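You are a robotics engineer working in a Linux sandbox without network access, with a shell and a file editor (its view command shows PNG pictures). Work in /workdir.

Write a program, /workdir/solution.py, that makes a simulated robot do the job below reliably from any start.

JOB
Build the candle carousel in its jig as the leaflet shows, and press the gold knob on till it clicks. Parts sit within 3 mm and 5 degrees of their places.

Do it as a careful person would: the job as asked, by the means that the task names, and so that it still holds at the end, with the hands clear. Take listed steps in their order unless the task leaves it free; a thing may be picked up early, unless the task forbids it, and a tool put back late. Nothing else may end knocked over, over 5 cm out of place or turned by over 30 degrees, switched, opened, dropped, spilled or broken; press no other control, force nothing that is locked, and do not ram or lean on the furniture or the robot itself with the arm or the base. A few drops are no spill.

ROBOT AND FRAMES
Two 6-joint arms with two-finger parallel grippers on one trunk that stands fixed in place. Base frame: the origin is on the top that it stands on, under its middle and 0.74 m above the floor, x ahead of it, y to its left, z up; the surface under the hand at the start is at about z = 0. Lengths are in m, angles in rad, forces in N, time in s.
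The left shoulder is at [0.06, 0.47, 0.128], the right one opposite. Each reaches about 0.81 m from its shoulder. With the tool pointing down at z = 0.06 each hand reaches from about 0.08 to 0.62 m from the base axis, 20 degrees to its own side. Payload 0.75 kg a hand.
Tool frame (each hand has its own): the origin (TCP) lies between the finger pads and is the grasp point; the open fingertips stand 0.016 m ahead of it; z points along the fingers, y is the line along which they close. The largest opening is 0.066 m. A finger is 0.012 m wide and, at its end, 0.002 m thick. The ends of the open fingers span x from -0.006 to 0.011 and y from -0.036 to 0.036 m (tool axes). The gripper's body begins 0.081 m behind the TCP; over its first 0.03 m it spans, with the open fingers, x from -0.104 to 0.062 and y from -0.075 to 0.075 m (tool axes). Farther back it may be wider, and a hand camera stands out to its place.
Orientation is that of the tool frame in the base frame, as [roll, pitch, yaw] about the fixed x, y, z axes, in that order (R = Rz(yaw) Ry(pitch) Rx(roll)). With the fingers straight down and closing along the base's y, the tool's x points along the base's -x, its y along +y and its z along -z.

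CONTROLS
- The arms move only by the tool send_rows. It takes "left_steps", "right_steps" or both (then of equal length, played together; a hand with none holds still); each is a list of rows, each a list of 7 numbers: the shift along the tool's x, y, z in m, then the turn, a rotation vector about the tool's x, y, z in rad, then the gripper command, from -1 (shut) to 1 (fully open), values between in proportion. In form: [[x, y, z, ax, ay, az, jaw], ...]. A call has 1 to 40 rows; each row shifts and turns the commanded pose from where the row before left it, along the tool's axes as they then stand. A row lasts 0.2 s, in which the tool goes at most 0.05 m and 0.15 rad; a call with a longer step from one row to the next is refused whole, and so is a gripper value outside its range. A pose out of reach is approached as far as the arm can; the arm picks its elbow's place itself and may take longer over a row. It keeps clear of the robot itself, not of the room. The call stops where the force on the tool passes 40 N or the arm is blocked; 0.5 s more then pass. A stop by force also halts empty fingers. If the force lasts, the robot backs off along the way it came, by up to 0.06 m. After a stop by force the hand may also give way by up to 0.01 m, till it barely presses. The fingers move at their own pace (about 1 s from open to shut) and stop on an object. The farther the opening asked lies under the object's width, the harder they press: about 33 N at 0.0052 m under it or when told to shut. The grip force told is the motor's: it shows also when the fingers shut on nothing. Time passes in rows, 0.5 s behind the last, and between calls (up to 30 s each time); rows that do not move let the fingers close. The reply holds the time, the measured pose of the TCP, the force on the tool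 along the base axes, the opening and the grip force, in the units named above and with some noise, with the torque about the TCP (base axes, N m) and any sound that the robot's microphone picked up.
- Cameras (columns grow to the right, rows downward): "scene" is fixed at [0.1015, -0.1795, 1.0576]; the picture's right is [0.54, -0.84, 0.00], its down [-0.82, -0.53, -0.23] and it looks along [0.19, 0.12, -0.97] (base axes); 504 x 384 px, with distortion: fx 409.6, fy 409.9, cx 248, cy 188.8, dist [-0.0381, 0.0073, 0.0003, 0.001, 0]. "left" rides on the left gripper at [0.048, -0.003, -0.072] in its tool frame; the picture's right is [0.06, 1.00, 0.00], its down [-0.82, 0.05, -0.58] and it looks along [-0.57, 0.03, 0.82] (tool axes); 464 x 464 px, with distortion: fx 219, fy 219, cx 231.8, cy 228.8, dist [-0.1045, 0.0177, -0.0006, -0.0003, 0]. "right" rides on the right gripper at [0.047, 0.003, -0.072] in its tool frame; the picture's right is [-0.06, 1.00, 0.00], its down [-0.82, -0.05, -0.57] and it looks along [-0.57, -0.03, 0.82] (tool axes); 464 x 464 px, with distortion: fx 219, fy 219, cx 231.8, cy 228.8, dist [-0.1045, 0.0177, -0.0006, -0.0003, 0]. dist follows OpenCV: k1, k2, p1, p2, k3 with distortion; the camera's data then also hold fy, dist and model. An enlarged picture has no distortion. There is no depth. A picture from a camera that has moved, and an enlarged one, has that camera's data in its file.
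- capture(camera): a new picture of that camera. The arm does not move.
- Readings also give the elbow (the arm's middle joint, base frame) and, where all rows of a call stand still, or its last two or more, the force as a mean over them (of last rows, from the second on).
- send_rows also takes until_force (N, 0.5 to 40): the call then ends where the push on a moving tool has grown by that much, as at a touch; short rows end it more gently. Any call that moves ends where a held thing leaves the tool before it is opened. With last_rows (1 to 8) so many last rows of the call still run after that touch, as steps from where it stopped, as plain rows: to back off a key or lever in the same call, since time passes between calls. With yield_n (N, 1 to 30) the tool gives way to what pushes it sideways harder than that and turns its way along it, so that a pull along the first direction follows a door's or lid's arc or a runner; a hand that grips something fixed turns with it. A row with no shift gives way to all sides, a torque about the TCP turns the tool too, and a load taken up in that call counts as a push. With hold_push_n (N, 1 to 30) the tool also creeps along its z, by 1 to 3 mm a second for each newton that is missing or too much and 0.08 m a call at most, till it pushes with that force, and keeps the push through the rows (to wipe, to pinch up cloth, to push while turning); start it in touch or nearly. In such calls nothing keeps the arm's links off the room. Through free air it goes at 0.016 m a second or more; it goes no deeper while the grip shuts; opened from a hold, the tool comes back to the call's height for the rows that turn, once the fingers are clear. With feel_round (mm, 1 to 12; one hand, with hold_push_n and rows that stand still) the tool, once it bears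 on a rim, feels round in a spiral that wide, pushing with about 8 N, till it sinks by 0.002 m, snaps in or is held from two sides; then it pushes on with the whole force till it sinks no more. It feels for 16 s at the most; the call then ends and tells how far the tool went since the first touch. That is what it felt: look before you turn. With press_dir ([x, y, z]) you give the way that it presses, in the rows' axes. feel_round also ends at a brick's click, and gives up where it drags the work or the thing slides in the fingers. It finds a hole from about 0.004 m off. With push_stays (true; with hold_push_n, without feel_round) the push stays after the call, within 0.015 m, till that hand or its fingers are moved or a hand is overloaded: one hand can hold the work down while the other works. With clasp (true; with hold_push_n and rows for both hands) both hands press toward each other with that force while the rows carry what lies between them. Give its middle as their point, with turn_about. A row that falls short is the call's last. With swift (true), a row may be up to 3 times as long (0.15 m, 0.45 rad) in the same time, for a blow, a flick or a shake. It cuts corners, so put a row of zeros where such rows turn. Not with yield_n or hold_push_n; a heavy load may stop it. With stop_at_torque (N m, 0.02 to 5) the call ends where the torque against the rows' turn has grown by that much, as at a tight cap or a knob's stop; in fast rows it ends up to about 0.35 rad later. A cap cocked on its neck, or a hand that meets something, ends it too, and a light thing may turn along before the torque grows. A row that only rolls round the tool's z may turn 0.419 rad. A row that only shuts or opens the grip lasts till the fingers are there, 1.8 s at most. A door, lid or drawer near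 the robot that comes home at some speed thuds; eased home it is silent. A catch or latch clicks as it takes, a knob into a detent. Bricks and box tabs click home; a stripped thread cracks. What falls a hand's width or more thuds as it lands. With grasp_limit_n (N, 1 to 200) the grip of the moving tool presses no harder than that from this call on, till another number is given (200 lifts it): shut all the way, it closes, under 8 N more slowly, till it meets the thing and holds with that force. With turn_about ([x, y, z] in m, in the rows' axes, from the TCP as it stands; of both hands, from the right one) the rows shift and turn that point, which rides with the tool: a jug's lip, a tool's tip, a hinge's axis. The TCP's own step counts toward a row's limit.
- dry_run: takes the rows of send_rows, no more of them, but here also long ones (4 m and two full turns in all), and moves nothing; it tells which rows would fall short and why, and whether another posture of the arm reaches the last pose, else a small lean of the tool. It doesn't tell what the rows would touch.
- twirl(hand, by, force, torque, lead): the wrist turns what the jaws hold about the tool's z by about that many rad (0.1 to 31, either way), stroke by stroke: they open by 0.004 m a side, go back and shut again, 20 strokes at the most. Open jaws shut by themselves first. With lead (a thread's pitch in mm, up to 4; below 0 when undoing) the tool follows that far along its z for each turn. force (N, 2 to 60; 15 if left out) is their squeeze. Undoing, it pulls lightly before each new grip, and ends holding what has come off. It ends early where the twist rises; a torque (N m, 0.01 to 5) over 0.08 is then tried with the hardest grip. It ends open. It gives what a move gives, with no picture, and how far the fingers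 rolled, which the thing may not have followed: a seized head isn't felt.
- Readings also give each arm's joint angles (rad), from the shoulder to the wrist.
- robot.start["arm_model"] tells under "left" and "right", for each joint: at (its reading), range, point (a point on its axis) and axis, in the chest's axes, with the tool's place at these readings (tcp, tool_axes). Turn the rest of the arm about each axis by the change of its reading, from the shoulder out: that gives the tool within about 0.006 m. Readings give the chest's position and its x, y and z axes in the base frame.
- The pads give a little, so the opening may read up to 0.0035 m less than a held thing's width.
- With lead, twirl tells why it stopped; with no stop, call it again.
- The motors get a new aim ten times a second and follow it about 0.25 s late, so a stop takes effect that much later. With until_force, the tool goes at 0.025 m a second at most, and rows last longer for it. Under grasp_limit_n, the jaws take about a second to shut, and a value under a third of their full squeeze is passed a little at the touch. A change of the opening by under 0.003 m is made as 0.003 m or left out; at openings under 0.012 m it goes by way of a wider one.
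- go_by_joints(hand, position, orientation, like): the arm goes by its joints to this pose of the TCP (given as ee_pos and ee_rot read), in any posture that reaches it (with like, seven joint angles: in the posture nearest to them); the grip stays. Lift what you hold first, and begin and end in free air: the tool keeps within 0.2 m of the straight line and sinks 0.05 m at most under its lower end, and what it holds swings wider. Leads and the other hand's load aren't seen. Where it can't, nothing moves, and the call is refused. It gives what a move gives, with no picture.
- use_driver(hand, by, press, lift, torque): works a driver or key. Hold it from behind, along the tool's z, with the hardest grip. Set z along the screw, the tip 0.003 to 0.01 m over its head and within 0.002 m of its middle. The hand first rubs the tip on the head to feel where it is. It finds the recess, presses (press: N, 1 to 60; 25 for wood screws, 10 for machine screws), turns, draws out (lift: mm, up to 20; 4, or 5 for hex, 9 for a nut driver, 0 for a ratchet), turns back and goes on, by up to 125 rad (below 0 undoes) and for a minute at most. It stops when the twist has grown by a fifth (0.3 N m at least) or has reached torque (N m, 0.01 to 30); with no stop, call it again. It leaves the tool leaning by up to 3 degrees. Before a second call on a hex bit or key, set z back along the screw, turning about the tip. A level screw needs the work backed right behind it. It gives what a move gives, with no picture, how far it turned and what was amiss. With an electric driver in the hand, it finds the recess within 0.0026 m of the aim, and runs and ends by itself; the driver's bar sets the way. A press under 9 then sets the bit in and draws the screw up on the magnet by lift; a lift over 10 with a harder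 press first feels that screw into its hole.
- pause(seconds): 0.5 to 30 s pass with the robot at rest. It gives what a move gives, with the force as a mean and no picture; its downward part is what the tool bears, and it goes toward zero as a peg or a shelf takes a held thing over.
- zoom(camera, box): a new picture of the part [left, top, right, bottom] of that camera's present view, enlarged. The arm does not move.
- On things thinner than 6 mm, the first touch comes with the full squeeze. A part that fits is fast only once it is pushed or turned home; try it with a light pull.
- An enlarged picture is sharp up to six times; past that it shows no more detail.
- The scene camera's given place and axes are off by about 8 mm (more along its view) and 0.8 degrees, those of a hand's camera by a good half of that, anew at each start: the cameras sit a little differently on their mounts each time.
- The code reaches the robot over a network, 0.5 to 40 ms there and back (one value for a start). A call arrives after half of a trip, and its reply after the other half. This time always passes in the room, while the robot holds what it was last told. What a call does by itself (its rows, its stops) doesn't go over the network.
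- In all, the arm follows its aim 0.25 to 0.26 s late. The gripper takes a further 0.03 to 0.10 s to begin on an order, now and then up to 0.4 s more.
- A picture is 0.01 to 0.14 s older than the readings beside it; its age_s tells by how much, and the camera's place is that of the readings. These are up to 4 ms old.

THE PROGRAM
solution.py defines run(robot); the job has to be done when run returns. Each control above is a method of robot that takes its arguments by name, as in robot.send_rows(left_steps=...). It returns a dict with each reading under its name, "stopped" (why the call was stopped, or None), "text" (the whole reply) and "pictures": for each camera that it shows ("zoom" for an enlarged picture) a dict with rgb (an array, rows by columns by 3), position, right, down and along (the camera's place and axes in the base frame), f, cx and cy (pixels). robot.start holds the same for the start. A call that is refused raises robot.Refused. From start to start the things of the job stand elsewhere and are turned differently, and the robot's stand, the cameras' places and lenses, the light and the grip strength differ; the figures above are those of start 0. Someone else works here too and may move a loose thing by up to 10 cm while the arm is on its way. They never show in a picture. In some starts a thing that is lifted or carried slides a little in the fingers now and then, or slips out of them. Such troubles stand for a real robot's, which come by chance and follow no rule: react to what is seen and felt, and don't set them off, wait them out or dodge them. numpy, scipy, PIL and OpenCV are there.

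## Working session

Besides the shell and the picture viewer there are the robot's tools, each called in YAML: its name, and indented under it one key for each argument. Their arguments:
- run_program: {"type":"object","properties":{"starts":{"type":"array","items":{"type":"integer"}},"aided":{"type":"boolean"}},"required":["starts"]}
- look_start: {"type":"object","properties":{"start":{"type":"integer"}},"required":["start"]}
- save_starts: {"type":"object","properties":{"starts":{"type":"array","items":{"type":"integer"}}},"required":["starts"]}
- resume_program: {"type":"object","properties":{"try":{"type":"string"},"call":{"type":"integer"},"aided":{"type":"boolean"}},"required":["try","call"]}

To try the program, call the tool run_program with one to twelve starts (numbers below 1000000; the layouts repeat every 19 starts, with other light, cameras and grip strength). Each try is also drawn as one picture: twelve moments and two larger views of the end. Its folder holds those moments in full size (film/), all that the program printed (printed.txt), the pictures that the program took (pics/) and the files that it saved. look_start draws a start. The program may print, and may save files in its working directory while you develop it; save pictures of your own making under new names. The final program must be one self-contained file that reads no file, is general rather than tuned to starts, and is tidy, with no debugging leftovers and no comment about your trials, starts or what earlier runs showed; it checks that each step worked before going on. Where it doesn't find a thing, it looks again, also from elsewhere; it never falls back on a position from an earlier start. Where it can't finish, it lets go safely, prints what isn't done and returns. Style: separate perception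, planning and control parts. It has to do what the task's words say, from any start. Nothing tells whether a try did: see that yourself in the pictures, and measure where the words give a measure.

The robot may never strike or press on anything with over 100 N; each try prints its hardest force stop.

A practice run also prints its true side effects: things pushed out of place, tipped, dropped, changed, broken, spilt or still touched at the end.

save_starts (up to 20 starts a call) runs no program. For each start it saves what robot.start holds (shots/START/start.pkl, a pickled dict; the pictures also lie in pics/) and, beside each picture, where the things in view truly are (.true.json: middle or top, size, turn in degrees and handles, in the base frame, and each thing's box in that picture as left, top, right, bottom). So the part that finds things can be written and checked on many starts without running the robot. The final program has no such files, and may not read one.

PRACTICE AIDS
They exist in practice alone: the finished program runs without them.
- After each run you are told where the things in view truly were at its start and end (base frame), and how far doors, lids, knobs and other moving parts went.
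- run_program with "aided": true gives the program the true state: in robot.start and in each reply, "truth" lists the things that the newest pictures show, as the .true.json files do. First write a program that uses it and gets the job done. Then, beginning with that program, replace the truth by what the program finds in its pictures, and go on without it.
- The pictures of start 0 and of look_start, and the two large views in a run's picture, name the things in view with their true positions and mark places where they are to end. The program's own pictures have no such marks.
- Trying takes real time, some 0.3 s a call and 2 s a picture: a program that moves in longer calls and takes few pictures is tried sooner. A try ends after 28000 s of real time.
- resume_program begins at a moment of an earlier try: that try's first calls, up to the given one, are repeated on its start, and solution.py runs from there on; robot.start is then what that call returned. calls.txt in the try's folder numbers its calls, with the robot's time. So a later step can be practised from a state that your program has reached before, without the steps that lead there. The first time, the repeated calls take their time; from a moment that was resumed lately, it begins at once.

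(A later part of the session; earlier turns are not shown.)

```bash
cd /workdir; wc -l src/*.py dev/*.py; cat src/a_head.py src/b_geom.py src/c_kit.py
```

```text
    22 src/a_head.py
   253 src/b_geom.py
   127 src/c_kit.py
   339 src/d_vision.py
   156 src/e_arm.py
   134 src/f_plan.py
   218 src/f_seats.py
   234 src/g_hand.py
   191 src/h_bench.py
     3 src/i_scout.py
   247 src/j_fit.py
    37 src/k_job.py
     6 dev/build.py
    66 dev/dbg.py
     5 dev/dump.py
     4 dev/ed.py
     4 dev/fm.py
    66 dev/kin0.py
    10 dev/mont.py
    11 dev/s2.py
    77 dev/shape.py
    15 dev/sheet.py
    84 dev/sim.py
     9 dev/t1.py
    14 dev/t2.py
    27 dev/t3.py
    15 dev/t4.py
    29 dev/t5.py
    20 dev/t6.py
    14 dev/t7.py
    16 dev/t8.py
    46 dev/t9.py
    81 dev/tools.py
     4 dev/tr.py
    21 dev/u1.py
    37 dev/u2.py
     4 dev/u3.py
    22 dev/u4.py
    42 dev/u5.py
    12 dev/u6.py
    12 dev/v1.py
     8 dev/v2.py
     7 dev/v3.py
     7 dev/w1.py
     4 dev/w2.py
    26 dev/w3.py
    15 dev/w4.py
    12 dev/w5.py
    10 dev/x1.py
    20 dev/x2.py
    31 dev/x3.py
    24 dev/x4.py
     6 dev/y1.py
    15 dev/y2.py
    10 dev/y3.py
    14 dev/y4.py
    15 dev/y5.py
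    13 dev/y6.py
  2971 total
"""Builds the candle carousel in its jig with two arms.

Geometry    rigid transforms, solids and the shapes of the kit
Perception  fits those shapes to the edges in the camera pictures
Planning    arm kinematics, clearances, grasps and paths
Control     moves the soft arms and learns how they differ from their readings
Assembly    the steps of the leaflet, each one checked before the next
"""
import collections
import copy
import functools
import itertools

import cv2
import numpy as np
from scipy.linalg import block_diag
from scipy.spatial import ConvexHull
from scipy.spatial.transform import Rotation

MM = 1e-3
DEG = np.pi / 180
UP = np.array([0.0, 0.0, 1.0])
# ======================================================================================
# Geometry
# ======================================================================================

def frame(rot=None, pos=(0, 0, 0)):
    out = np.eye(4)
    if rot is not None:
        out[:3, :3] = rot
    out[:3, 3] = pos
    return out


def inverse(pose):
    return frame(pose[:3, :3].T, -pose[:3, :3].T @ pose[:3, 3])


def apply(pose, points):
    """Many points under one pose, or one point under many poses."""
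    return np.asarray(points) @ np.swapaxes(pose[..., :3, :3], -1, -2) + pose[..., :3, 3]


def turn(vector):
    return Rotation.from_rotvec(vector).as_matrix()


def turn_vector(rot):
    return Rotation.from_matrix(rot).as_rotvec()


def about(axis, angle):
    """Rotation matrices about coordinate axis 0, 1 or 2, for one angle or an array."""
    angle = np.asarray(angle, float)
    out = np.zeros(angle.shape + (3, 3))
    i, j = (axis + 1) % 3, (axis + 2) % 3
    out[..., axis, axis] = 1
    out[..., i, i] = out[..., j, j] = np.cos(angle)
    out[..., j, i] = np.sin(angle)
    out[..., i, j] = -np.sin(angle)
    return out


def norm(vector):
    return np.linalg.norm(vector, axis=-1)


def unit(vector):
    return vector / np.maximum(norm(vector), 1e-12)[..., None]


def wrap(angle, period=2 * np.pi):
    return (angle + period / 2) % period - period / 2


def standing(x, y, z=0.0, yaw=0.0):
    return frame(about(2, yaw), (x, y, z))


def shifted(pose, shift):
    return frame(pose[:3, :3], pose[:3, 3] + shift)


def nudged(pose, twist):
    """The pose shifted and turned about its own origin, both along the outer axes."""
    return frame(turn(twist[3:]) @ pose[:3, :3], pose[:3, 3] + twist[:3])


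def twist_between(start, end):
    rot = end[..., :3, :3] @ np.swapaxes(start[..., :3, :3], -1, -2)
    return np.concatenate([end[..., :3, 3] - start[..., :3, 3], turn_vector(rot)], -1)


def yaw_of(pose):
    return np.arctan2(pose[1, 0], pose[0, 0])


def lean_of(pose):
    return np.arccos(np.clip(pose[2, 2], -1, 1))


def swing(start, end):
    """The smallest rotation that takes one unit vector to another."""
    axis = np.cross(start, end)
    return turn(unit(axis) * np.arctan2(norm(axis), start @ end))


# How each surface looks: log brightness, red against green, red and green against blue.
PAINTS = {"table": (0.0, 0.22, 0.42), "wood": (-0.1, 0.24, 0.55), "walnut": (-0.6, 0.33, 0.45),
          "green": (-0.7, -0.45, 0.0), "gold": (-0.3, 0.33, 1.5), "red": (-0.9, 1.2, 0.5),
          "white": (0.1, 0.05, 0.05), "black": (-1.7, 0.05, 0.05), "hole": (-2.0, -0.2, 0.1),
          "steel": (-0.1, 0.03, 0.03), "hand": (-2.0, 0.1, 0.1)}
PAINT = {name: index for index, name in enumerate(PAINTS)}


class Lathe:
    """A solid of revolution about a vertical axis. The profile rows are radius and height
    in mm; they run outward along the underside, up, and inward over the top. A third entry
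    names the paint from there on."""

    def __init__(self, profile, at=(0, 0), traced=True):
        self.at = np.array([at[0], at[1], 0.0]) * MM
        self.rz = np.array([row[:2] for row in profile], float) * MM
        names = itertools.accumulate((row[2:] for row in profile[:-1]), lambda old, new: new or old)
        self.paint = np.array([PAINT[name[0]] for name in names])
        self.step = np.diff(self.rz, axis=0)
        self.normal = unit(self.step[:, ::-1] * (1, -1))
        self.traced = traced

    def edges(self, eye, spacing):
        """Points and tangents along the outline and the creases, as seen from the eye."""
        eye = eye - self.at
        reach, bearing = np.hypot(eye[0], eye[1]), np.arctan2(eye[1], eye[0])
        rz, tangent_rz, angle, around = [], [], [], []
        for k, (step, (nr, nz)) in enumerate(zip(self.step, self.normal)):
            r, z = self.rz[k]
            if abs(nr * r - nz * (eye[2] - z)) < abs(nr) * reach:
                side = np.arccos((nr * r - nz * (eye[2] - z)) / (nr * reach))
                count = int(norm(step) / spacing + 0.8)
                along = self.rz[k] + np.outer((np.arange(count) + 0.5) / max(count, 1), step)
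                rz.append(np.vstack([along, along]))
                angle.append(np.repeat([side, -side], count))
                tangent_rz.append(np.tile(step, (2 * count, 1)))
                around.append(np.zeros(2 * count))
            r, z = self.rz[k + 1]
            if r < 0.4 * MM:
                continue
            pair = self.normal[k:k + 2]
            count = max(8, int(2 * np.pi * r / spacing))
            ring = (np.arange(count) + 0.5) * 2 * np.pi / count
            facing = np.outer(pair[:, 0], reach * np.cos(ring) - r) + pair[:, 1:] * (eye[2] - z) > 0
            sharp = len(pair) == 1 or pair[0] @ pair[1] < 0.6 or self.paint[k] != self.paint[k + 1]
            ring = ring[facing.any(0) if sharp else facing[0] != facing[1]]
            rz.append(np.tile((r, z), (len(ring), 1)))
            angle.append(ring)
            tangent_rz.append(np.zeros((len(ring), 2)))
            around.append(np.ones(len(ring)))
        rz, tangent_rz, around = np.vstack(rz), np.vstack(tangent_rz), np.concatenate(around)
        angle = np.concatenate(angle) + bearing
        c, s = np.cos(angle), np.sin(angle)
        points = np.c_[rz[:, 0] * c, rz[:, 0] * s, rz[:, 1]] + self.at
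        tangents = np.c_[tangent_rz[:, 0] * c - around * s, tangent_rz[:, 0] * s + around * c, tangent_rz[:, 1]]
        return points, unit(tangents)

    def cast(self, eye, rays):
        """Distance along each unit ray to the solid, and the paint and normal met there."""
        depth, paint, normal = np.full(len(rays), np.inf), np.zeros(len(rays), int), np.zeros_like(rays)
        eye = eye - self.at
        flat = np.maximum(norm(rays[:, :2]), 1e-9)
        near = np.abs(eye[0] * rays[:, 1] - eye[1] * rays[:, 0]) / flat < self.rz[:, 0].max() + 1e-5
        if near.any():
            d = rays[near]
            dz = np.where(np.abs(d[:, 2:]) < 1e-4, 1e-4, d[:, 2:])
            t0, dt = (self.rz[:-1, 1] - eye[2]) / dz, self.step[:, 1] / dz
            dd, de = flat[near, None] ** 2, d[:, :2] @ eye[:2, None]
            r0, dr = self.rz[:-1, 0], self.step[:, 0]
            a = dd * dt * dt - dr * dr
            b = (dd * t0 + de) * dt - r0 * dr
            c = (dd * t0 + 2 * de) * t0 + eye[:2] @ eye[:2] - r0 * r0
            root = np.sqrt(np.maximum(b * b - a * c, 0))
            a = np.where(np.abs(a) < 1e-18, 1e-18, a)
            best = np.full(t0.shape, np.inf)
            for u in ((-b - root) / a, (-b + root) / a):
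                t = t0 + u * dt
                best = np.where((root > 0) & (u >= 0) & (u <= 1) & (t > 0) & (t < best), t, best)
            piece = best.argmin(1)
            depth[near], paint[near] = best.min(1), self.paint[piece]
            outward = unit(eye[:2] + d[:, :2] * np.minimum(depth[near], 9)[:, None])
            normal[near] = np.c_[outward * self.normal[piece, :1], self.normal[piece, 1]]
        return depth, paint, normal


class Block:
    """The convex solid spanned by corners given in mm."""

    def __init__(self, corners, paint, traced=True):
        self.corners = np.array(corners, float) * MM
        hull = ConvexHull(self.corners)
        alike = hull.equations[:, :3] @ hull.equations[:, :3].T > 0.9999
        self.planes = hull.equations[np.unique(alike.argmax(1))]
        self.paint, self.traced = PAINT[paint], traced
        self.ribs = []
        for i, (face, others) in enumerate(zip(hull.simplices, hull.neighbors)):
            for k, j in enumerate(others):
                if i < j and not alike[i, j]:
                    self.ribs.append((*self.corners[np.delete(face, k)], hull.equations[[i, j]]))

    def edges(self, eye, spacing):
        points, tangents = [np.zeros((0, 3))], [np.zeros((0, 3))]
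        for start, end, planes in self.ribs:
            facing = planes[:, :3] @ eye + planes[:, 3] > 0
            if facing[0] != facing[1] or (facing[0] and planes[0, :3] @ planes[1, :3] < 0.6):
                count = int(norm(end - start) / spacing + 0.5)
                points.append(start + np.outer((np.arange(count) + 0.5) / max(count, 1), end - start))
                tangents.append(np.tile(unit(end - start), (count, 1)))
        return np.vstack(points), np.vstack(tangents)

    def cast(self, eye, rays):
        slope = rays @ self.planes[:, :3].T
        t = -(self.planes[:, :3] @ eye + self.planes[:, 3]) / np.where(np.abs(slope) < 1e-12, 1e-12, slope)
        entries = np.where(slope < 0, t, -np.inf)
        enter, leave = entries.max(1), np.where(slope >= 0, t, np.inf).min(1)
        depth = np.where((enter < leave) & (enter > 0), enter, np.inf)
        return depth, np.full(len(rays), self.paint), self.planes[entries.argmax(1), :3]


def box(x, y, z, paint, traced=True):
    return Block(list(itertools.product(x, y, z)), paint, traced)


def spot(at, radius, height, paint):
    """A round mark on a level face: a hole or the head of a screw."""
    return Lathe([(radius, height, paint), (radius, height + 0.02), (0, height + 0.02)], at)


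def wedge(near, far, paint, traced=True):
    """The solid between two level rectangles, each given as its x range, y range and height."""
    return Block([(x, y, z) for xs, ys, z in (near, far) for x in xs for y in ys], paint, traced)


class Bulk:
    """The room a thing takes up, as six-sided blocks and as balls (x, y, z, radius). The edges
    of the blocks are among the balls, with no radius."""

    def __init__(self, blocks=(), balls=(), pitch=0.03):
        points = [np.linspace(a, b, int(norm(b - a) / pitch) + 2) for block in blocks for a, b, _ in block.ribs]
        points = np.unique(np.vstack(points + [np.zeros((0, 3))]).round(6), axis=0)
        self.balls = np.vstack([np.pad(points, ((0, 0), (0, 1))), np.reshape(balls, (-1, 4))])
        self.planes = np.array([block.planes for block in blocks]).reshape(-1, 6, 4)

    @staticmethod
    def of(pieces):
        """The union of (bulk, pose) pairs."""
        out = Bulk()
        for bulk, pose in pieces:
            out.balls = np.vstack([out.balls, np.c_[apply(pose, bulk.balls[:, :3]), bulk.balls[:, 3]]])
            out.planes = np.vstack([out.planes, bulk.planes @ inverse(pose)])
        return out


def rod(radius, foot, top):
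    """Balls that fill an upright cylinder given in mm."""
    inset = min(0.6 * radius, (top - foot) / 2)
    heights = np.linspace(foot + inset, top - inset, int((top - foot) / max(radius, 5)) + 1)
    return [np.array([0, 0, z, radius]) * MM for z in heights]


def post(radius, foot, top):
    return [box((-radius, radius), (-radius, radius), (foot, top), "wood")]


def disc(radius, foot, top):
    """Four blocks that make up an octagon."""
    corners = box((-radius, radius), (-0.414 * radius, 0.414 * radius), (foot, top), "wood").corners / MM
    return [Block(corners @ about(2, k * 45 * DEG), "wood") for k in range(4)]
# ======================================================================================
# Geometry: the kit and the hands (mm)
# ======================================================================================

BASE_TOP, WASHER_TOP, PIN_TOP = 22.0, 26.0, 44.0
CUP_PLACES, CUP_FLOOR, CUP_RIM = list(itertools.product((-62, 62), repeat=2)), 23.0, 36.0
PILLAR_PLACES, PILLAR_FOOT, PILLAR_HEAD, PILLAR_TOP = [(0, -70), (0, 70)], 13.0, 138.0, 150.0
RING_PLACES = [(31 * np.cos(a), 31 * np.sin(a)) for a in np.arange(3) * 120 * DEG]
DISC_TOP, RING_RIM, SHAFT_TOP, SPINDLE_TOP = 8.0, 14.0, 141.0, 177.0
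HUB_TOP = 26.0


class Kind:
    """A sort of thing: its look, the room it takes up standing and carried, and how it is
    gripped: the heights of the pads' middle and the tool's tilts, both best first, and its
    least and greatest width between the fingers. Its feet are the points that meet its seat."""

    def __init__(self, name, solids, bulk, load=None, heights=(), tilts=(), widths=(0, 0), feet=(0,)):
        self.name, self.solids, self.bulk, self.load = name, solids, bulk, load or bulk
        self.heights, self.tilts = np.array(heights) * MM, np.array(tilts) * DEG
        self.least_width, self.width = np.array(widths) * MM
        self.feet = np.outer(feet, (MM, 0, 0))
        self.height = (self.load.balls[:, 2] + self.load.balls[:, 3]).max()
        self.centre = self.height / 2 * UP
        self.radius = norm(self.load.balls[:, :2]).max()
        self.size = 1.1 * np.hypot(self.radius, self.height / 2)


BASE = Kind(
    "base",
    [box((-85, 85), (-85, 85), (4.4, BASE_TOP - 0.5), "green"),
     Lathe([(11.1, BASE_TOP, "gold"), (11.1, WASHER_TOP), (3.85, WASHER_TOP), (3.85, 42.6), (2.3, PIN_TOP), (0, PIN_TOP)]),
     *[Lathe([(16, BASE_TOP, "gold"), (16, CUP_FLOOR), (10.5, CUP_FLOOR), (10.5, CUP_RIM), (7.75, CUP_RIM),
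              (7.75, CUP_FLOOR), (0, CUP_FLOOR)], at) for at in CUP_PLACES],
     *[spot(at, 5.25, BASE_TOP - 0.4, "hole") for at in PILLAR_PLACES],
     box((-97, 97), (-97, 97), (0, 4), "walnut", traced=False),
     *[box(*sides, (4, 12), "walnut", traced=False)
       for across in ((86, 97), (-97, -86)) for sides in ((across, (-30, 30)), ((-30, 30), across))]],
    Bulk([box((-85, 85), (-85, 85), (0, BASE_TOP), "green"), box((-97, 97), (-97, 97), (0, 12), "walnut")],
         [np.array([x, y, 27, 12]) * MM for x, y in CUP_PLACES] + rod(4, BASE_TOP, PIN_TOP), pitch=0.06))

TURNTABLE = Kind(
    "turntable",
    [Lathe([(0, 0, "wood"), (47, 0), (47, DISC_TOP), (9, DISC_TOP), (9, 22), (4, 28), (4, SHAFT_TOP),
            (2.25, SHAFT_TOP, "gold"), (2.25, 175.5), (0.8, SPINDLE_TOP), (0, SPINDLE_TOP)]),
     *[Lathe([(13, DISC_TOP, "wood"), (14.5, DISC_TOP), (14.5, RING_RIM), (11.35, RING_RIM), (11.35, DISC_TOP),
              (10, DISC_TOP)], at) for at in RING_PLACES]],
    Bulk(disc(47, 0, RING_RIM), rod(9, 8, 28) + rod(4, 28, SHAFT_TOP) + rod(2.6, SHAFT_TOP, SPINDLE_TOP), pitch=0.1),
    Bulk(disc(47, 0, RING_RIM) + post(4, RING_RIM, SPINDLE_TOP)),
    heights=(118,), tilts=(45, 55, 35, 62), widths=(8, 8))

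SNOWMAN = Kind(
    "snowman",
    [Lathe([(0, 0, "white"), (11, 0), (11, 9.4), (12.85, 14.9), (12.7, 19.9), (11.25, 23.3), (8.9, 27, "red"), (10.1, 27),
            (10.1, 31), (9.1, 31, "white"), (10, 35.5), (9.1, 39), (7.3, 42, "black"), (10.5, 42), (10.5, 44),
            (7.15, 44), (7.15, 55), (6.2, 56), (0, 56)])],
    Bulk([], rod(12.9, 0, 27) + rod(10.5, 27, 44) + rod(7.5, 44, 56)),
    Bulk(post(11.5, 0, 44) + post(7, 44, 56)),
    heights=(35, 43), tilts=(45, 38, 52, 30, 20), widths=(18, 21))

CANDLE = Kind(
    "candle",
    [Lathe([(0, 0, "red"), (6.7, 0), (7.5, 1), (7.5, 58), (3, 66), (0, 66)])],
    Bulk([], rod(7.5, 0, 58) + rod(3, 58, 66)), Bulk(post(7, 0, 66)),
    heights=(38, 48), tilts=(35, 42, 28, 20, 50, 13), widths=(15, 15))

PILLAR = Kind(
    "pillar",
    [Lathe([(0, 0, "wood"), (4.4, 0), (5, 0.6), (5, PILLAR_FOOT), (11, PILLAR_FOOT), (11, 23.8), (8.2, 28.8),
            (11.1, 40.1), (7.6, 52.1), (8.8, 77.9), (9.05, 86.8), (8.95, 112.8), (7, 120.7), (11, 127),
            (11, PILLAR_HEAD), (4, PILLAR_HEAD), (4, 148.8), (2.8, PILLAR_TOP), (0, PILLAR_TOP)])],
    Bulk([], rod(11.4, PILLAR_FOOT, PILLAR_HEAD) + rod(4.2, PILLAR_HEAD, PILLAR_TOP)),
    Bulk(post(4.5, 0, PILLAR_FOOT) + post(10.5, PILLAR_FOOT, PILLAR_HEAD) + post(4, PILLAR_HEAD, PILLAR_TOP)),
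    heights=(106, 133), tilts=(42, 50, 35, 57, 28), widths=(18, 22))

BAR = Kind(
    "bar",
    [box((-86, 86), (-13, 13), (0, 12), "green"), *[spot((x, 0), 4.4, 12, "hole") for x in (-70, 0, 70)]],
    Bulk([box((-86, 86), (-13, 13), (0, 12), "green")]),
    heights=(12,), tilts=(30, 37, 23, 15, 5), widths=(26, 26), feet=(-70, 0, 70))

FAN = Kind(
    "fan",
    [Lathe([(0, 0, "red"), (15.9, 0), (15.9, 24.9), (14.8, HUB_TOP), (2.6, HUB_TOP, "hole"), (0, HUB_TOP)]),
     Lathe([(15.9, 8, "wood"), (82, 8), (82, 12), (15.9, 14)], traced=False)],
    Bulk(disc(80, 2, 15) + post(12, 0, HUB_TOP - 4)), Bulk(disc(80, 2, 15) + post(14, 0, HUB_TOP)),
    heights=(26.5,), tilts=(35, 42, 27, 18, 8), widths=(32, 32))

KNOB = Kind(
    "knob",
    [Lathe([(0, 0, "gold"), (10, 0), (10, 11.2), (4.7, 17), (7.8, 21.2), (7.8, 24.6), (6.6, 27.2), (1, 36), (0, 36)])],
    Bulk([], rod(10.5, 0, 14) + rod(8, 14, 36)), Bulk(post(9.5, 0, 36)),
    heights=(12,), tilts=(35, 42, 27, 18, 8), widths=(20, 20))

# The stretch of a rack around one of the parts that stand in it.
RACK = Kind("rack", [box((-33, 33), (-17, 17), (0, 20), "walnut")], Bulk([box((-33, 33), (-18, 18), (0, 21), "walnut")]))

LEAFLET = Kind("leaflet", [Block([(x + d, y, z) for x, z in ((-96, 0), (80, 262)) for y in (-210, 210) for d in (0, 2)], "white")],
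               Bulk([wedge(((-97, 97), (-210, 210), 0), ((78, 97), (-210, 210), 265), "white")]))

PAD = np.array([3.0, 0.0, 8.0]) * MM    # the middle of the pads in the tool frame
PALM = [box((-27, 27), (-76, 76), (-100, -70), "hand", False), box((27, 62), (-14, 14), (-96, -70), "hand", False),
        box((-118, -37), (-25, 25), (-138, -94), "hand", False), box((-37, 20), (-34, 34), (-220, -100), "hand", False)]
FOREARM_BLOCK = box((-30, 325), (-33, 33), (-28, 28), "hand", False)
FOREARM_BULK = Bulk([FOREARM_BLOCK], pitch=0.06)
TURRET = Bulk([box((-85, 85), (-85, 85), (-128, 45), "hand")], pitch=0.06)
SIDE_BOUND, FAR_BOUND = 575, 770    # walls may stand right beyond the arms' feet and the leaflet
BOUNDS = Bulk([box((-900, 1500), side * np.array([SIDE_BOUND, 1500]), (-100, 1500), "white") for side in (1, -1)]
              + [box((FAR_BOUND, 1500), (-1500, 1500), (-100, 1500), "white")], pitch=9)
POLE = Bulk([box((-55, 55), (-55, 55), (0, 40), "hand"), box((-28, 28), (-28, 28), (0, 800), "hand")], pitch=0.04)


@functools.cache
def fingers(opening):
    """The solids of both fingers for an opening in mm."""
    solids = []
    for side in (1, -1):
        tip, middle, root = (((x0, x1), side * (opening / 2 + np.array([y0, y1])), z) for x0, x1, y0, y1, z in
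                             ((-1.2, 8.8, -0.13, 1.53, 15.3), (-10.9, 14, 2.6, 14.1, -12), (-27, 27, 5, 29, -52)))
        solids += [wedge(tip, middle, "hand"), wedge(middle, root, "hand", False),
                   box(root[0], root[1], (-70, -52), "hand", False)]
    return solids


@functools.cache
def hand_bulk(opening):
    return Bulk(fingers(opening) + PALM, pitch=0.045)
```

```bash
cd /workdir; cat src/d_vision.py
```

```text
# ======================================================================================
# Perception
# ======================================================================================

TABLE = ((0.0, 0.72), (-0.62, 0.62))    # the part of the table that the arms work over
SHADE = 0.35    # weight of brightness against colour
LOOKS = np.array(list(PAINTS.values())) * (SHADE, 1, 1)


class Body:
    """Solids with a pose. A fit leaves its support (the share of its edges that the pictures
    bear out) and its spread (the covariance of its pose)."""

    def __init__(self, solids, pose):
        self.solids, self.pose = solids, pose
        self.support, self.spread = 0.0, None


class Part(Body):
    def __init__(self, kind, pose, seat=None):
        super().__init__(kind.solids, pose)
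        self.kind, self.seat = kind, seat

    def point(self, height):
        return apply(self.pose, height * UP)

    def aligned(self, other):
        """Its pose; a round part's is turned about its axis to be most like the other pose."""
        if self.kind is BAR:
            return self.pose
        return frame(swing(other[:3, 2], self.pose[:3, 2]) @ other[:3, :3], self.pose[:3, 3])


def doubt(shift, turning):
    """Six standard deviations of a pose, from mm and degrees."""
    return np.r_[np.broadcast_to(shift, 3) * MM, np.broadcast_to(turning, 3) * DEG]


def firmness(doubts, axes=np.eye(3)):
    """The inverse covariance of a pose whose doubts hold along the given axes."""
    axes = np.kron(np.eye(2), axes)
    return doubts if doubts.ndim == 2 else axes @ np.diag(doubts ** -2.0) @ axes.T


def resting_doubt(part):
    """How a loose part's pose may be off: racks and the bar's rest lift and tip their parts."""
    if part.kind is BAR:
        return doubt((12, 12, 4), (4, 4, 8))
    if part.kind in (CANDLE, PILLAR):
        return doubt((12, 12, 2), 1.5)
    return doubt((12, 12, 1), (0.4, 0.4, 8))


class View:
    """One picture. Its lens is a body, which several views from one place can share; the
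    riders are bodies that hide things in this view alone."""

    def __init__(self, picture, lens, riders=()):
        self.lens, self.riders = lens, list(riders)
        self.rgb = np.asarray(picture["rgb"], np.float32)
        self.size = np.array(self.rgb.shape[1::-1])
        self.focal = np.array([picture["f"], picture.get("fy", picture["f"])], float)
        self.centre = np.array([picture["cx"], picture["cy"]], float)
        self.dist = np.asarray(picture.get("dist", np.zeros(5)), float)
        self.cache = {}

    def project(self, points):
        """Pixels and depths of points of the room."""
        local = apply(inverse(self.lens.pose), points)
        depth = local[..., 2]
        xy = np.clip(local[..., :2] / np.maximum(depth, 1e-4)[..., None], -2, 2)
        return self.distort(xy) * self.focal + self.centre, depth

    def distort(self, xy):
        k1, k2, p1, p2, _ = self.dist
        x, y = xy[..., 0], xy[..., 1]
        r2 = x * x + y * y
        gain = 1 + k1 * r2 + k2 * r2 * r2
        return np.stack([x * gain + 2 * p1 * x * y + p2 * (r2 + 2 * x * x),
                         y * gain + 2 * p2 * x * y + p1 * (r2 + 2 * y * y)], -1)

    def rays(self, pixels):
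        seen = (np.asarray(pixels, float) - self.centre) / self.focal
        xy = seen.copy()
        for _ in range(8 if self.dist.any() else 0):
            xy += seen - self.distort(xy)
        return unit(np.concatenate([xy, np.ones_like(xy[..., :1])], -1)) @ self.lens.pose[:3, :3].T

    @property
    def eye(self):
        return self.lens.pose[:3, 3]

    def on_level(self, pixels, height):
        """Where the pixels' rays meet a level plane."""
        rays = self.rays(pixels)
        return self.eye + rays * ((height - self.eye[2]) / np.minimum(rays[..., 2:], -1e-3))

    def inside(self, pixels, margin=0):
        return ((pixels >= margin) & (pixels <= self.size - 1 - margin)).all(-1)

    def looks(self, blur=0.8):
        """The picture in the terms of LOOKS, in which exposure and colour cast only add a constant."""
        if blur not in self.cache:
            log = np.log(cv2.GaussianBlur(self.rgb, (0, 0), blur) + 8)
            r, g, b = log[..., 0], log[..., 1], log[..., 2]
            self.cache[blur] = np.dstack([SHADE * (r + g) / 2, r - g, (r + g) / 2 - b]).astype(np.float32)
        return self.cache[blur]


def sample(image, pixels):
    pixels = pixels.astype(np.float32)
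    return cv2.remap(image, pixels[..., 0], pixels[..., 1], cv2.INTER_LINEAR, borderMode=cv2.BORDER_REPLICATE)


def cast(bodies, eye, rays):
    """Depth, paint, shade and body index of what each ray meets first; the table if nothing.
    The light comes from above, so a face is the darker the less it looks up."""
    depth = np.where(rays[:, 2] < 0, (eye[2] + 2 * MM) / np.maximum(-rays[:, 2], 1e-6), np.inf)
    paint, shade, owner = np.zeros(len(rays), int), np.zeros(len(rays)), np.full(len(rays), -1)
    for index, body in enumerate(bodies):
        local_eye, local_rays = apply(inverse(body.pose), eye), rays @ body.pose[:3, :3]
        for solid in body.solids:
            d, p, normal = solid.cast(local_eye, local_rays)
            nearer = d < depth
            depth[nearer], paint[nearer], owner[nearer] = d[nearer], p[nearer], index
            shade[nearer] = 0.5 * (normal[nearer] @ body.pose[2, :3] - 1)
    return depth, paint, shade, owner


class Trace:
    """The visible edges of one body in one view, and the change of colour expected across them."""

    def __init__(self, view, body, scene, pitch=5.0):
        self.view, self.body = view, body
        eye = apply(inverse(body.pose), view.eye)
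        spacing = pitch * max(norm(eye), 0.08) / view.focal[0]
        pieces = [solid.edges(eye, spacing) for solid in body.solids if solid.traced]
        self.points, self.tangents = (np.vstack(part) for part in zip(*pieces))
        self.update()
        self.keep(view.inside(self.pixels, 3) & (self.depth > 0.02))
        scene = [other for other in scene if other is not body] + [body] + view.riders
        offset = apply(body.pose, self.points) - view.eye
        self.keep(cast(scene, view.eye, unit(offset))[0] > norm(offset) - 0.3 * MM)
        count = len(self.points)
        sides = np.vstack([self.pixels + side * self.normals for side in (-2.0, -0.5, 0.5, 2.0)])
        paint, shade, owner = (part.reshape(4, count) for part in cast(scene, view.eye, view.rays(sides))[1:])
        looks = LOOKS[paint] + shade[..., None] * (SHADE, 0, 0)
        change = looks[3] - looks[0]
        self.plain = norm(change) < 0.1
        self.faint = self.plain | (norm(change[:, 1:]) < 0.17) & (norm(change) < 0.3)
        self.change = unit(np.where(self.faint[:, None], change * (1, 0, 0), change))
        clean = (norm(looks[0] - looks[1]) < 0.12) & (norm(looks[2] - looks[3]) < 0.12)
        self.keep(clean & (owner == scene.index(body)).any(0) & (looks[[0, 3], :, 0].max(0) > -1.5 * SHADE))

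    def keep(self, chosen):
        for name, value in vars(self).items():
            if isinstance(value, np.ndarray):
                setattr(self, name, value[chosen])

    def update(self):
        points = apply(self.body.pose, self.points)
        self.pixels, self.depth = self.view.project(points)
        along = self.view.project(points + 1e-4 * self.tangents @ self.body.pose[:3, :3].T)[0] - self.pixels
        self.normals = unit(along)[:, ::-1] * (1, -1)

    def worth(self):
        return np.where(self.plain, 0.2, np.where(self.faint, 0.6, 1.0))

    def response(self, slope):
        """How strongly slopes of the looks (edge, place, 3) agree with the expected change."""
        return np.where(self.plain[:, None], np.abs(slope[..., 0]), np.einsum("nsc,nc->ns", slope, self.change))

    def search(self, reach):
        """Finds each edge in the picture within reach pixels along its normal."""
        self.update()
        coarse = 2 if reach > 9 else 1
        steps = np.arange(-reach - coarse, reach + 1.01 * coarse, 0.5 * coarse)
        line = self.pixels[:, None] + steps[:, None] * self.normals[:, None]
        along = 1.2 * coarse * (self.normals[:, ::-1] * (1, -1))[:, None]
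        looks = sum(sample(self.view.looks(0.8 * coarse), line + side * along) for side in (-1, 0, 1)) / 3
        strength = self.response(looks[:, 3:-1] - looks[:, 1:-3])
        steps = steps[2:-2]
        peak = (strength >= np.roll(strength, 1, 1)) & (strength >= np.roll(strength, -1, 1))
        peak[:, [0, -1]] = False
        liking = np.where(peak, np.maximum(strength, 0) * np.exp(-(steps / reach) ** 2), 0)
        best = liking.argmax(1)
        rows = np.arange(len(best))
        strength = strength[rows, best] * (liking[rows, best] > 0)
        self.found = self.pixels + steps[best, None] * self.normals
        self.found += self.centre_on_edge()[:, None] * self.normals
        self.weight = np.clip(strength / np.where(self.faint, 0.02, 0.05) - 0.3, 0, 1) * self.view.inside(self.found, 2)
        self.weight *= self.worth() / np.where(self.faint, coarse ** 2, 1)

    def centre_on_edge(self):
        """The offset from the found places to where the colour is halfway across the edge."""
        steps = np.arange(-2.5, 2.51, 0.5)
        line = self.found[:, None] + steps[:, None] * self.normals[:, None]
        along = 1.2 * (self.normals[:, ::-1] * (1, -1))[:, None]
        colour = sum(sample(self.view.rgb, line + side * along) for side in (-1, 0, 1))
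        across = unit(colour[:, -3] - colour[:, 2])
        rise = np.maximum(np.einsum("nsc,nc->ns", np.diff(colour, axis=1), across), 0) ** 2
        middles = steps[1:] - 0.25
        rise *= np.exp(-(middles / 2.2) ** 4)
        return rise @ middles / (rise.sum(1) + 1e-6)

    def misses(self):
        """Distance in pixels from each edge to where it was found, and its slope per metre."""
        points = apply(self.body.pose, self.points)
        pixels = self.view.project(points)[0]
        slopes = [((self.view.project(points + 1e-5 * axis)[0] - pixels) * self.normals).sum(1) for axis in np.eye(3)]
        return ((self.found - pixels) * self.normals).sum(1), np.stack(slopes, 1) / 1e-5, points

    def met(self):
        """Which edges were found where they are expected."""
        return np.abs(self.misses()[0]) < np.clip(0.35 * MM / self.depth * self.view.focal[0], 1.3, 1.8)

    def agreement(self, shifts, blur):
        """For each shift in pixels, the share of the edges that the picture bears out."""
        key = ("slopes", blur)
        if key not in self.view.cache:
            looks = self.view.looks(blur)
            slopes = [cv2.Sobel(looks, cv2.CV_32F, dx, 1 - dx, scale=(blur + 0.6) / 8) for dx in (1, 0)]
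            self.view.cache[key] = np.pad(np.dstack(slopes), ((1, 1), (1, 1), (0, 0)))
        index = np.rint(self.pixels[:, None] + shifts).astype(int) + 1
        slopes = self.view.cache[key][np.clip(index[..., 1], 0, self.view.size[1] + 1),
                                      np.clip(index[..., 0], 0, self.view.size[0] + 1)]
        nx, ny = self.normals.T[:, :, None, None].astype(np.float32)
        across = self.response(slopes[..., :3] * nx + slopes[..., 3:] * ny)
        along = np.abs(self.response(slopes[..., 3:] * nx - slopes[..., :3] * ny))
        floor = np.where(self.faint, 0.008, 0.03)[:, None]
        merit = np.clip((across - along) / (np.abs(across) + along + floor), -0.3, 1)
        return self.worth() @ merit / max(self.worth().sum(), 1)


def slide(view, body, scene, reach):
    """The shift in pixels, up to reach, at which the body's edges fit best, and how well."""
    trace = Trace(view, body, scene, pitch=7.0)
    if len(trace.points) < 8:
        return np.zeros(2), 0.0
    trace.keep(np.linspace(0, len(trace.points) - 1, min(len(trace.points), 160)).astype(int))
    best, step = np.zeros(2), max(1.0, reach / 14)
    while True:
        span = np.arange(-np.ceil(reach / step), np.ceil(reach / step) + 0.1) * step
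        shifts = best + np.stack(np.meshgrid(span, span), -1).reshape(-1, 2)
        score = trace.agreement(shifts, max(1.0, round(step * 0.7)))
        best = shifts[score.argmax()]
        if step <= 1:
            return best, score.max()
        reach, step = 1.5 * step, max(1.0, step / 3)


def likelihoods(views, part, poses, scene, blur):
    """For poses near the part's own: the share of its edges that the views would bear out."""
    total, worth = np.zeros(len(poses)), 3.0
    for view in views:
        trace = Trace(view, part, scene)
        if len(trace.points):
            trace.keep(np.linspace(0, len(trace.points) - 1, min(len(trace.points), 240)).astype(int))
            points = np.einsum("mij,nj->nmi", poses[:, :3, :3], trace.points) + poses[:, :3, 3]
            total += trace.agreement(view.project(points)[0] - trace.pixels[:, None], blur) * trace.worth().sum()
            worth += trace.worth().sum()
    return total / worth


def fit(views, scene, doubts, reaches, anchors=(), expected=None):
    """Moves the bodies and lenses that have doubts, from where they are expected, till their
    edges and those of the anchors lie on the edges in the pictures."""
    slot = {body: slice(6 * i, 6 * i + 6) for i, body in enumerate(doubts)}
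    expected = {body: (expected or {}).get(body, body.pose) for body in doubts}
    shown = [body for body in [*doubts, *anchors] if body.solids]
    for reach in reaches:
        traces = [Trace(view, body, scene) for view in views for body in shown]
        traces = [trace for trace in traces if len(trace.points)]
        for trace in traces:
            trace.search(reach)
        for scale in (reach / 1.5, reach / 2.5, max(reach / 4, 0.6)):
            stiffness = block_diag(*map(firmness, doubts.values()))
            pull = stiffness @ np.concatenate([twist_between(body.pose, expected[body]) for body in doubts])
            for trace in traces:
                miss, slope, points = trace.misses()
                weight = trace.weight / (1 + (miss / scale) ** 2) ** 2 / np.clip(scale, 0.7, 3) ** 2
                rows = np.zeros((len(miss), len(pull)))
                for body, sign in ((trace.body, 1), (trace.view.lens, -1)):
                    if body in doubts:
                        rows[:, slot[body]] = sign * np.c_[slope, np.cross(points - body.pose[:3, 3], slope)]
                stiffness += rows.T @ (rows * weight[:, None])
                pull += rows.T @ (miss * weight)
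            spread = np.linalg.inv(stiffness)
            for body in doubts:
                body.pose = nudged(body.pose, (spread @ pull)[slot[body]])
                body.spread = spread[slot[body], slot[body]]
    for body in [*doubts, *anchors]:
        own = [trace for trace in traces if body in (trace.body, trace.view.lens)]
        hits = sum(trace.weight @ trace.met() for trace in own)
        body.support = hits / (sum(trace.worth().sum() for trace in own) + 3)
    return traces


def on_table(view, height, pitch):
    """A grid of places over the table, what the view shows there, and where it shows anything."""
    x, y = np.meshgrid(np.arange(*TABLE[0], pitch), np.arange(*TABLE[1], pitch))
    places = np.dstack([x, y, np.full(x.shape, height)])
    pixels, depth = view.project(places)
    return places, sample(view.looks(), pixels), view.inside(pixels) & (depth > 0.05)


def green_patch(view):
    """The middle of the largest green patch that is broad enough for the base; or None."""
    places, looks, seen = on_table(view, BASE_TOP * MM, 3 * MM)
    green = (seen & (looks[..., 1] < -0.1) & (looks[..., 0] > SHADE * 3.3)).astype(np.uint8)
    for operation, size in ((cv2.MORPH_CLOSE, 9), (cv2.MORPH_OPEN, 19)):
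        green = cv2.morphologyEx(green, operation, cv2.getStructuringElement(cv2.MORPH_ELLIPSE, (size, size)))
    count, labels, stats, _ = cv2.connectedComponentsWithStats(green)
    if count < 2:
        return None
    return places[labels == 1 + stats[1:, cv2.CC_STAT_AREA].argmax()].mean(0) * (1, 1, 0)


def best_place(view, kind, poses, scene, reach):
    """Of the given poses, each slid over the table by up to reach metres, the one whose edges
    fit the view best; with its score."""
    found = []
    for pose in poses:
        middle = apply(pose, kind.centre)
        pixel, depth = view.project(middle)
        shift, score = slide(view, Part(kind, pose), scene, reach / max(depth, 0.05) * view.focal[0])
        found.append((shifted(pose, view.on_level(pixel + shift, middle[2]) - middle), score))
    return max(found, key=lambda pair: pair[1])


def fit_base(view, middle):
    """Fits the view's lens, which may be far off, to a base that stands near the middle."""
    given, fits = view.lens.pose, []
    pose = best_place(view, BASE, [standing(*middle, yaw) for yaw in np.arange(0, 90, 9) * DEG], [], 0.04)[0]
    for quarter in (0, 1):
        base, view.lens = Part(BASE, pose @ standing(0, 0, 0, quarter * np.pi / 2)), Body([], given)
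        fit([view], [base], {view.lens: doubt(20, 4)}, (14, 10, 6, 4, 3, 2), [base])
        fits.append((base, view.lens))
    return max(fits, key=lambda pair: pair[0].support)
```

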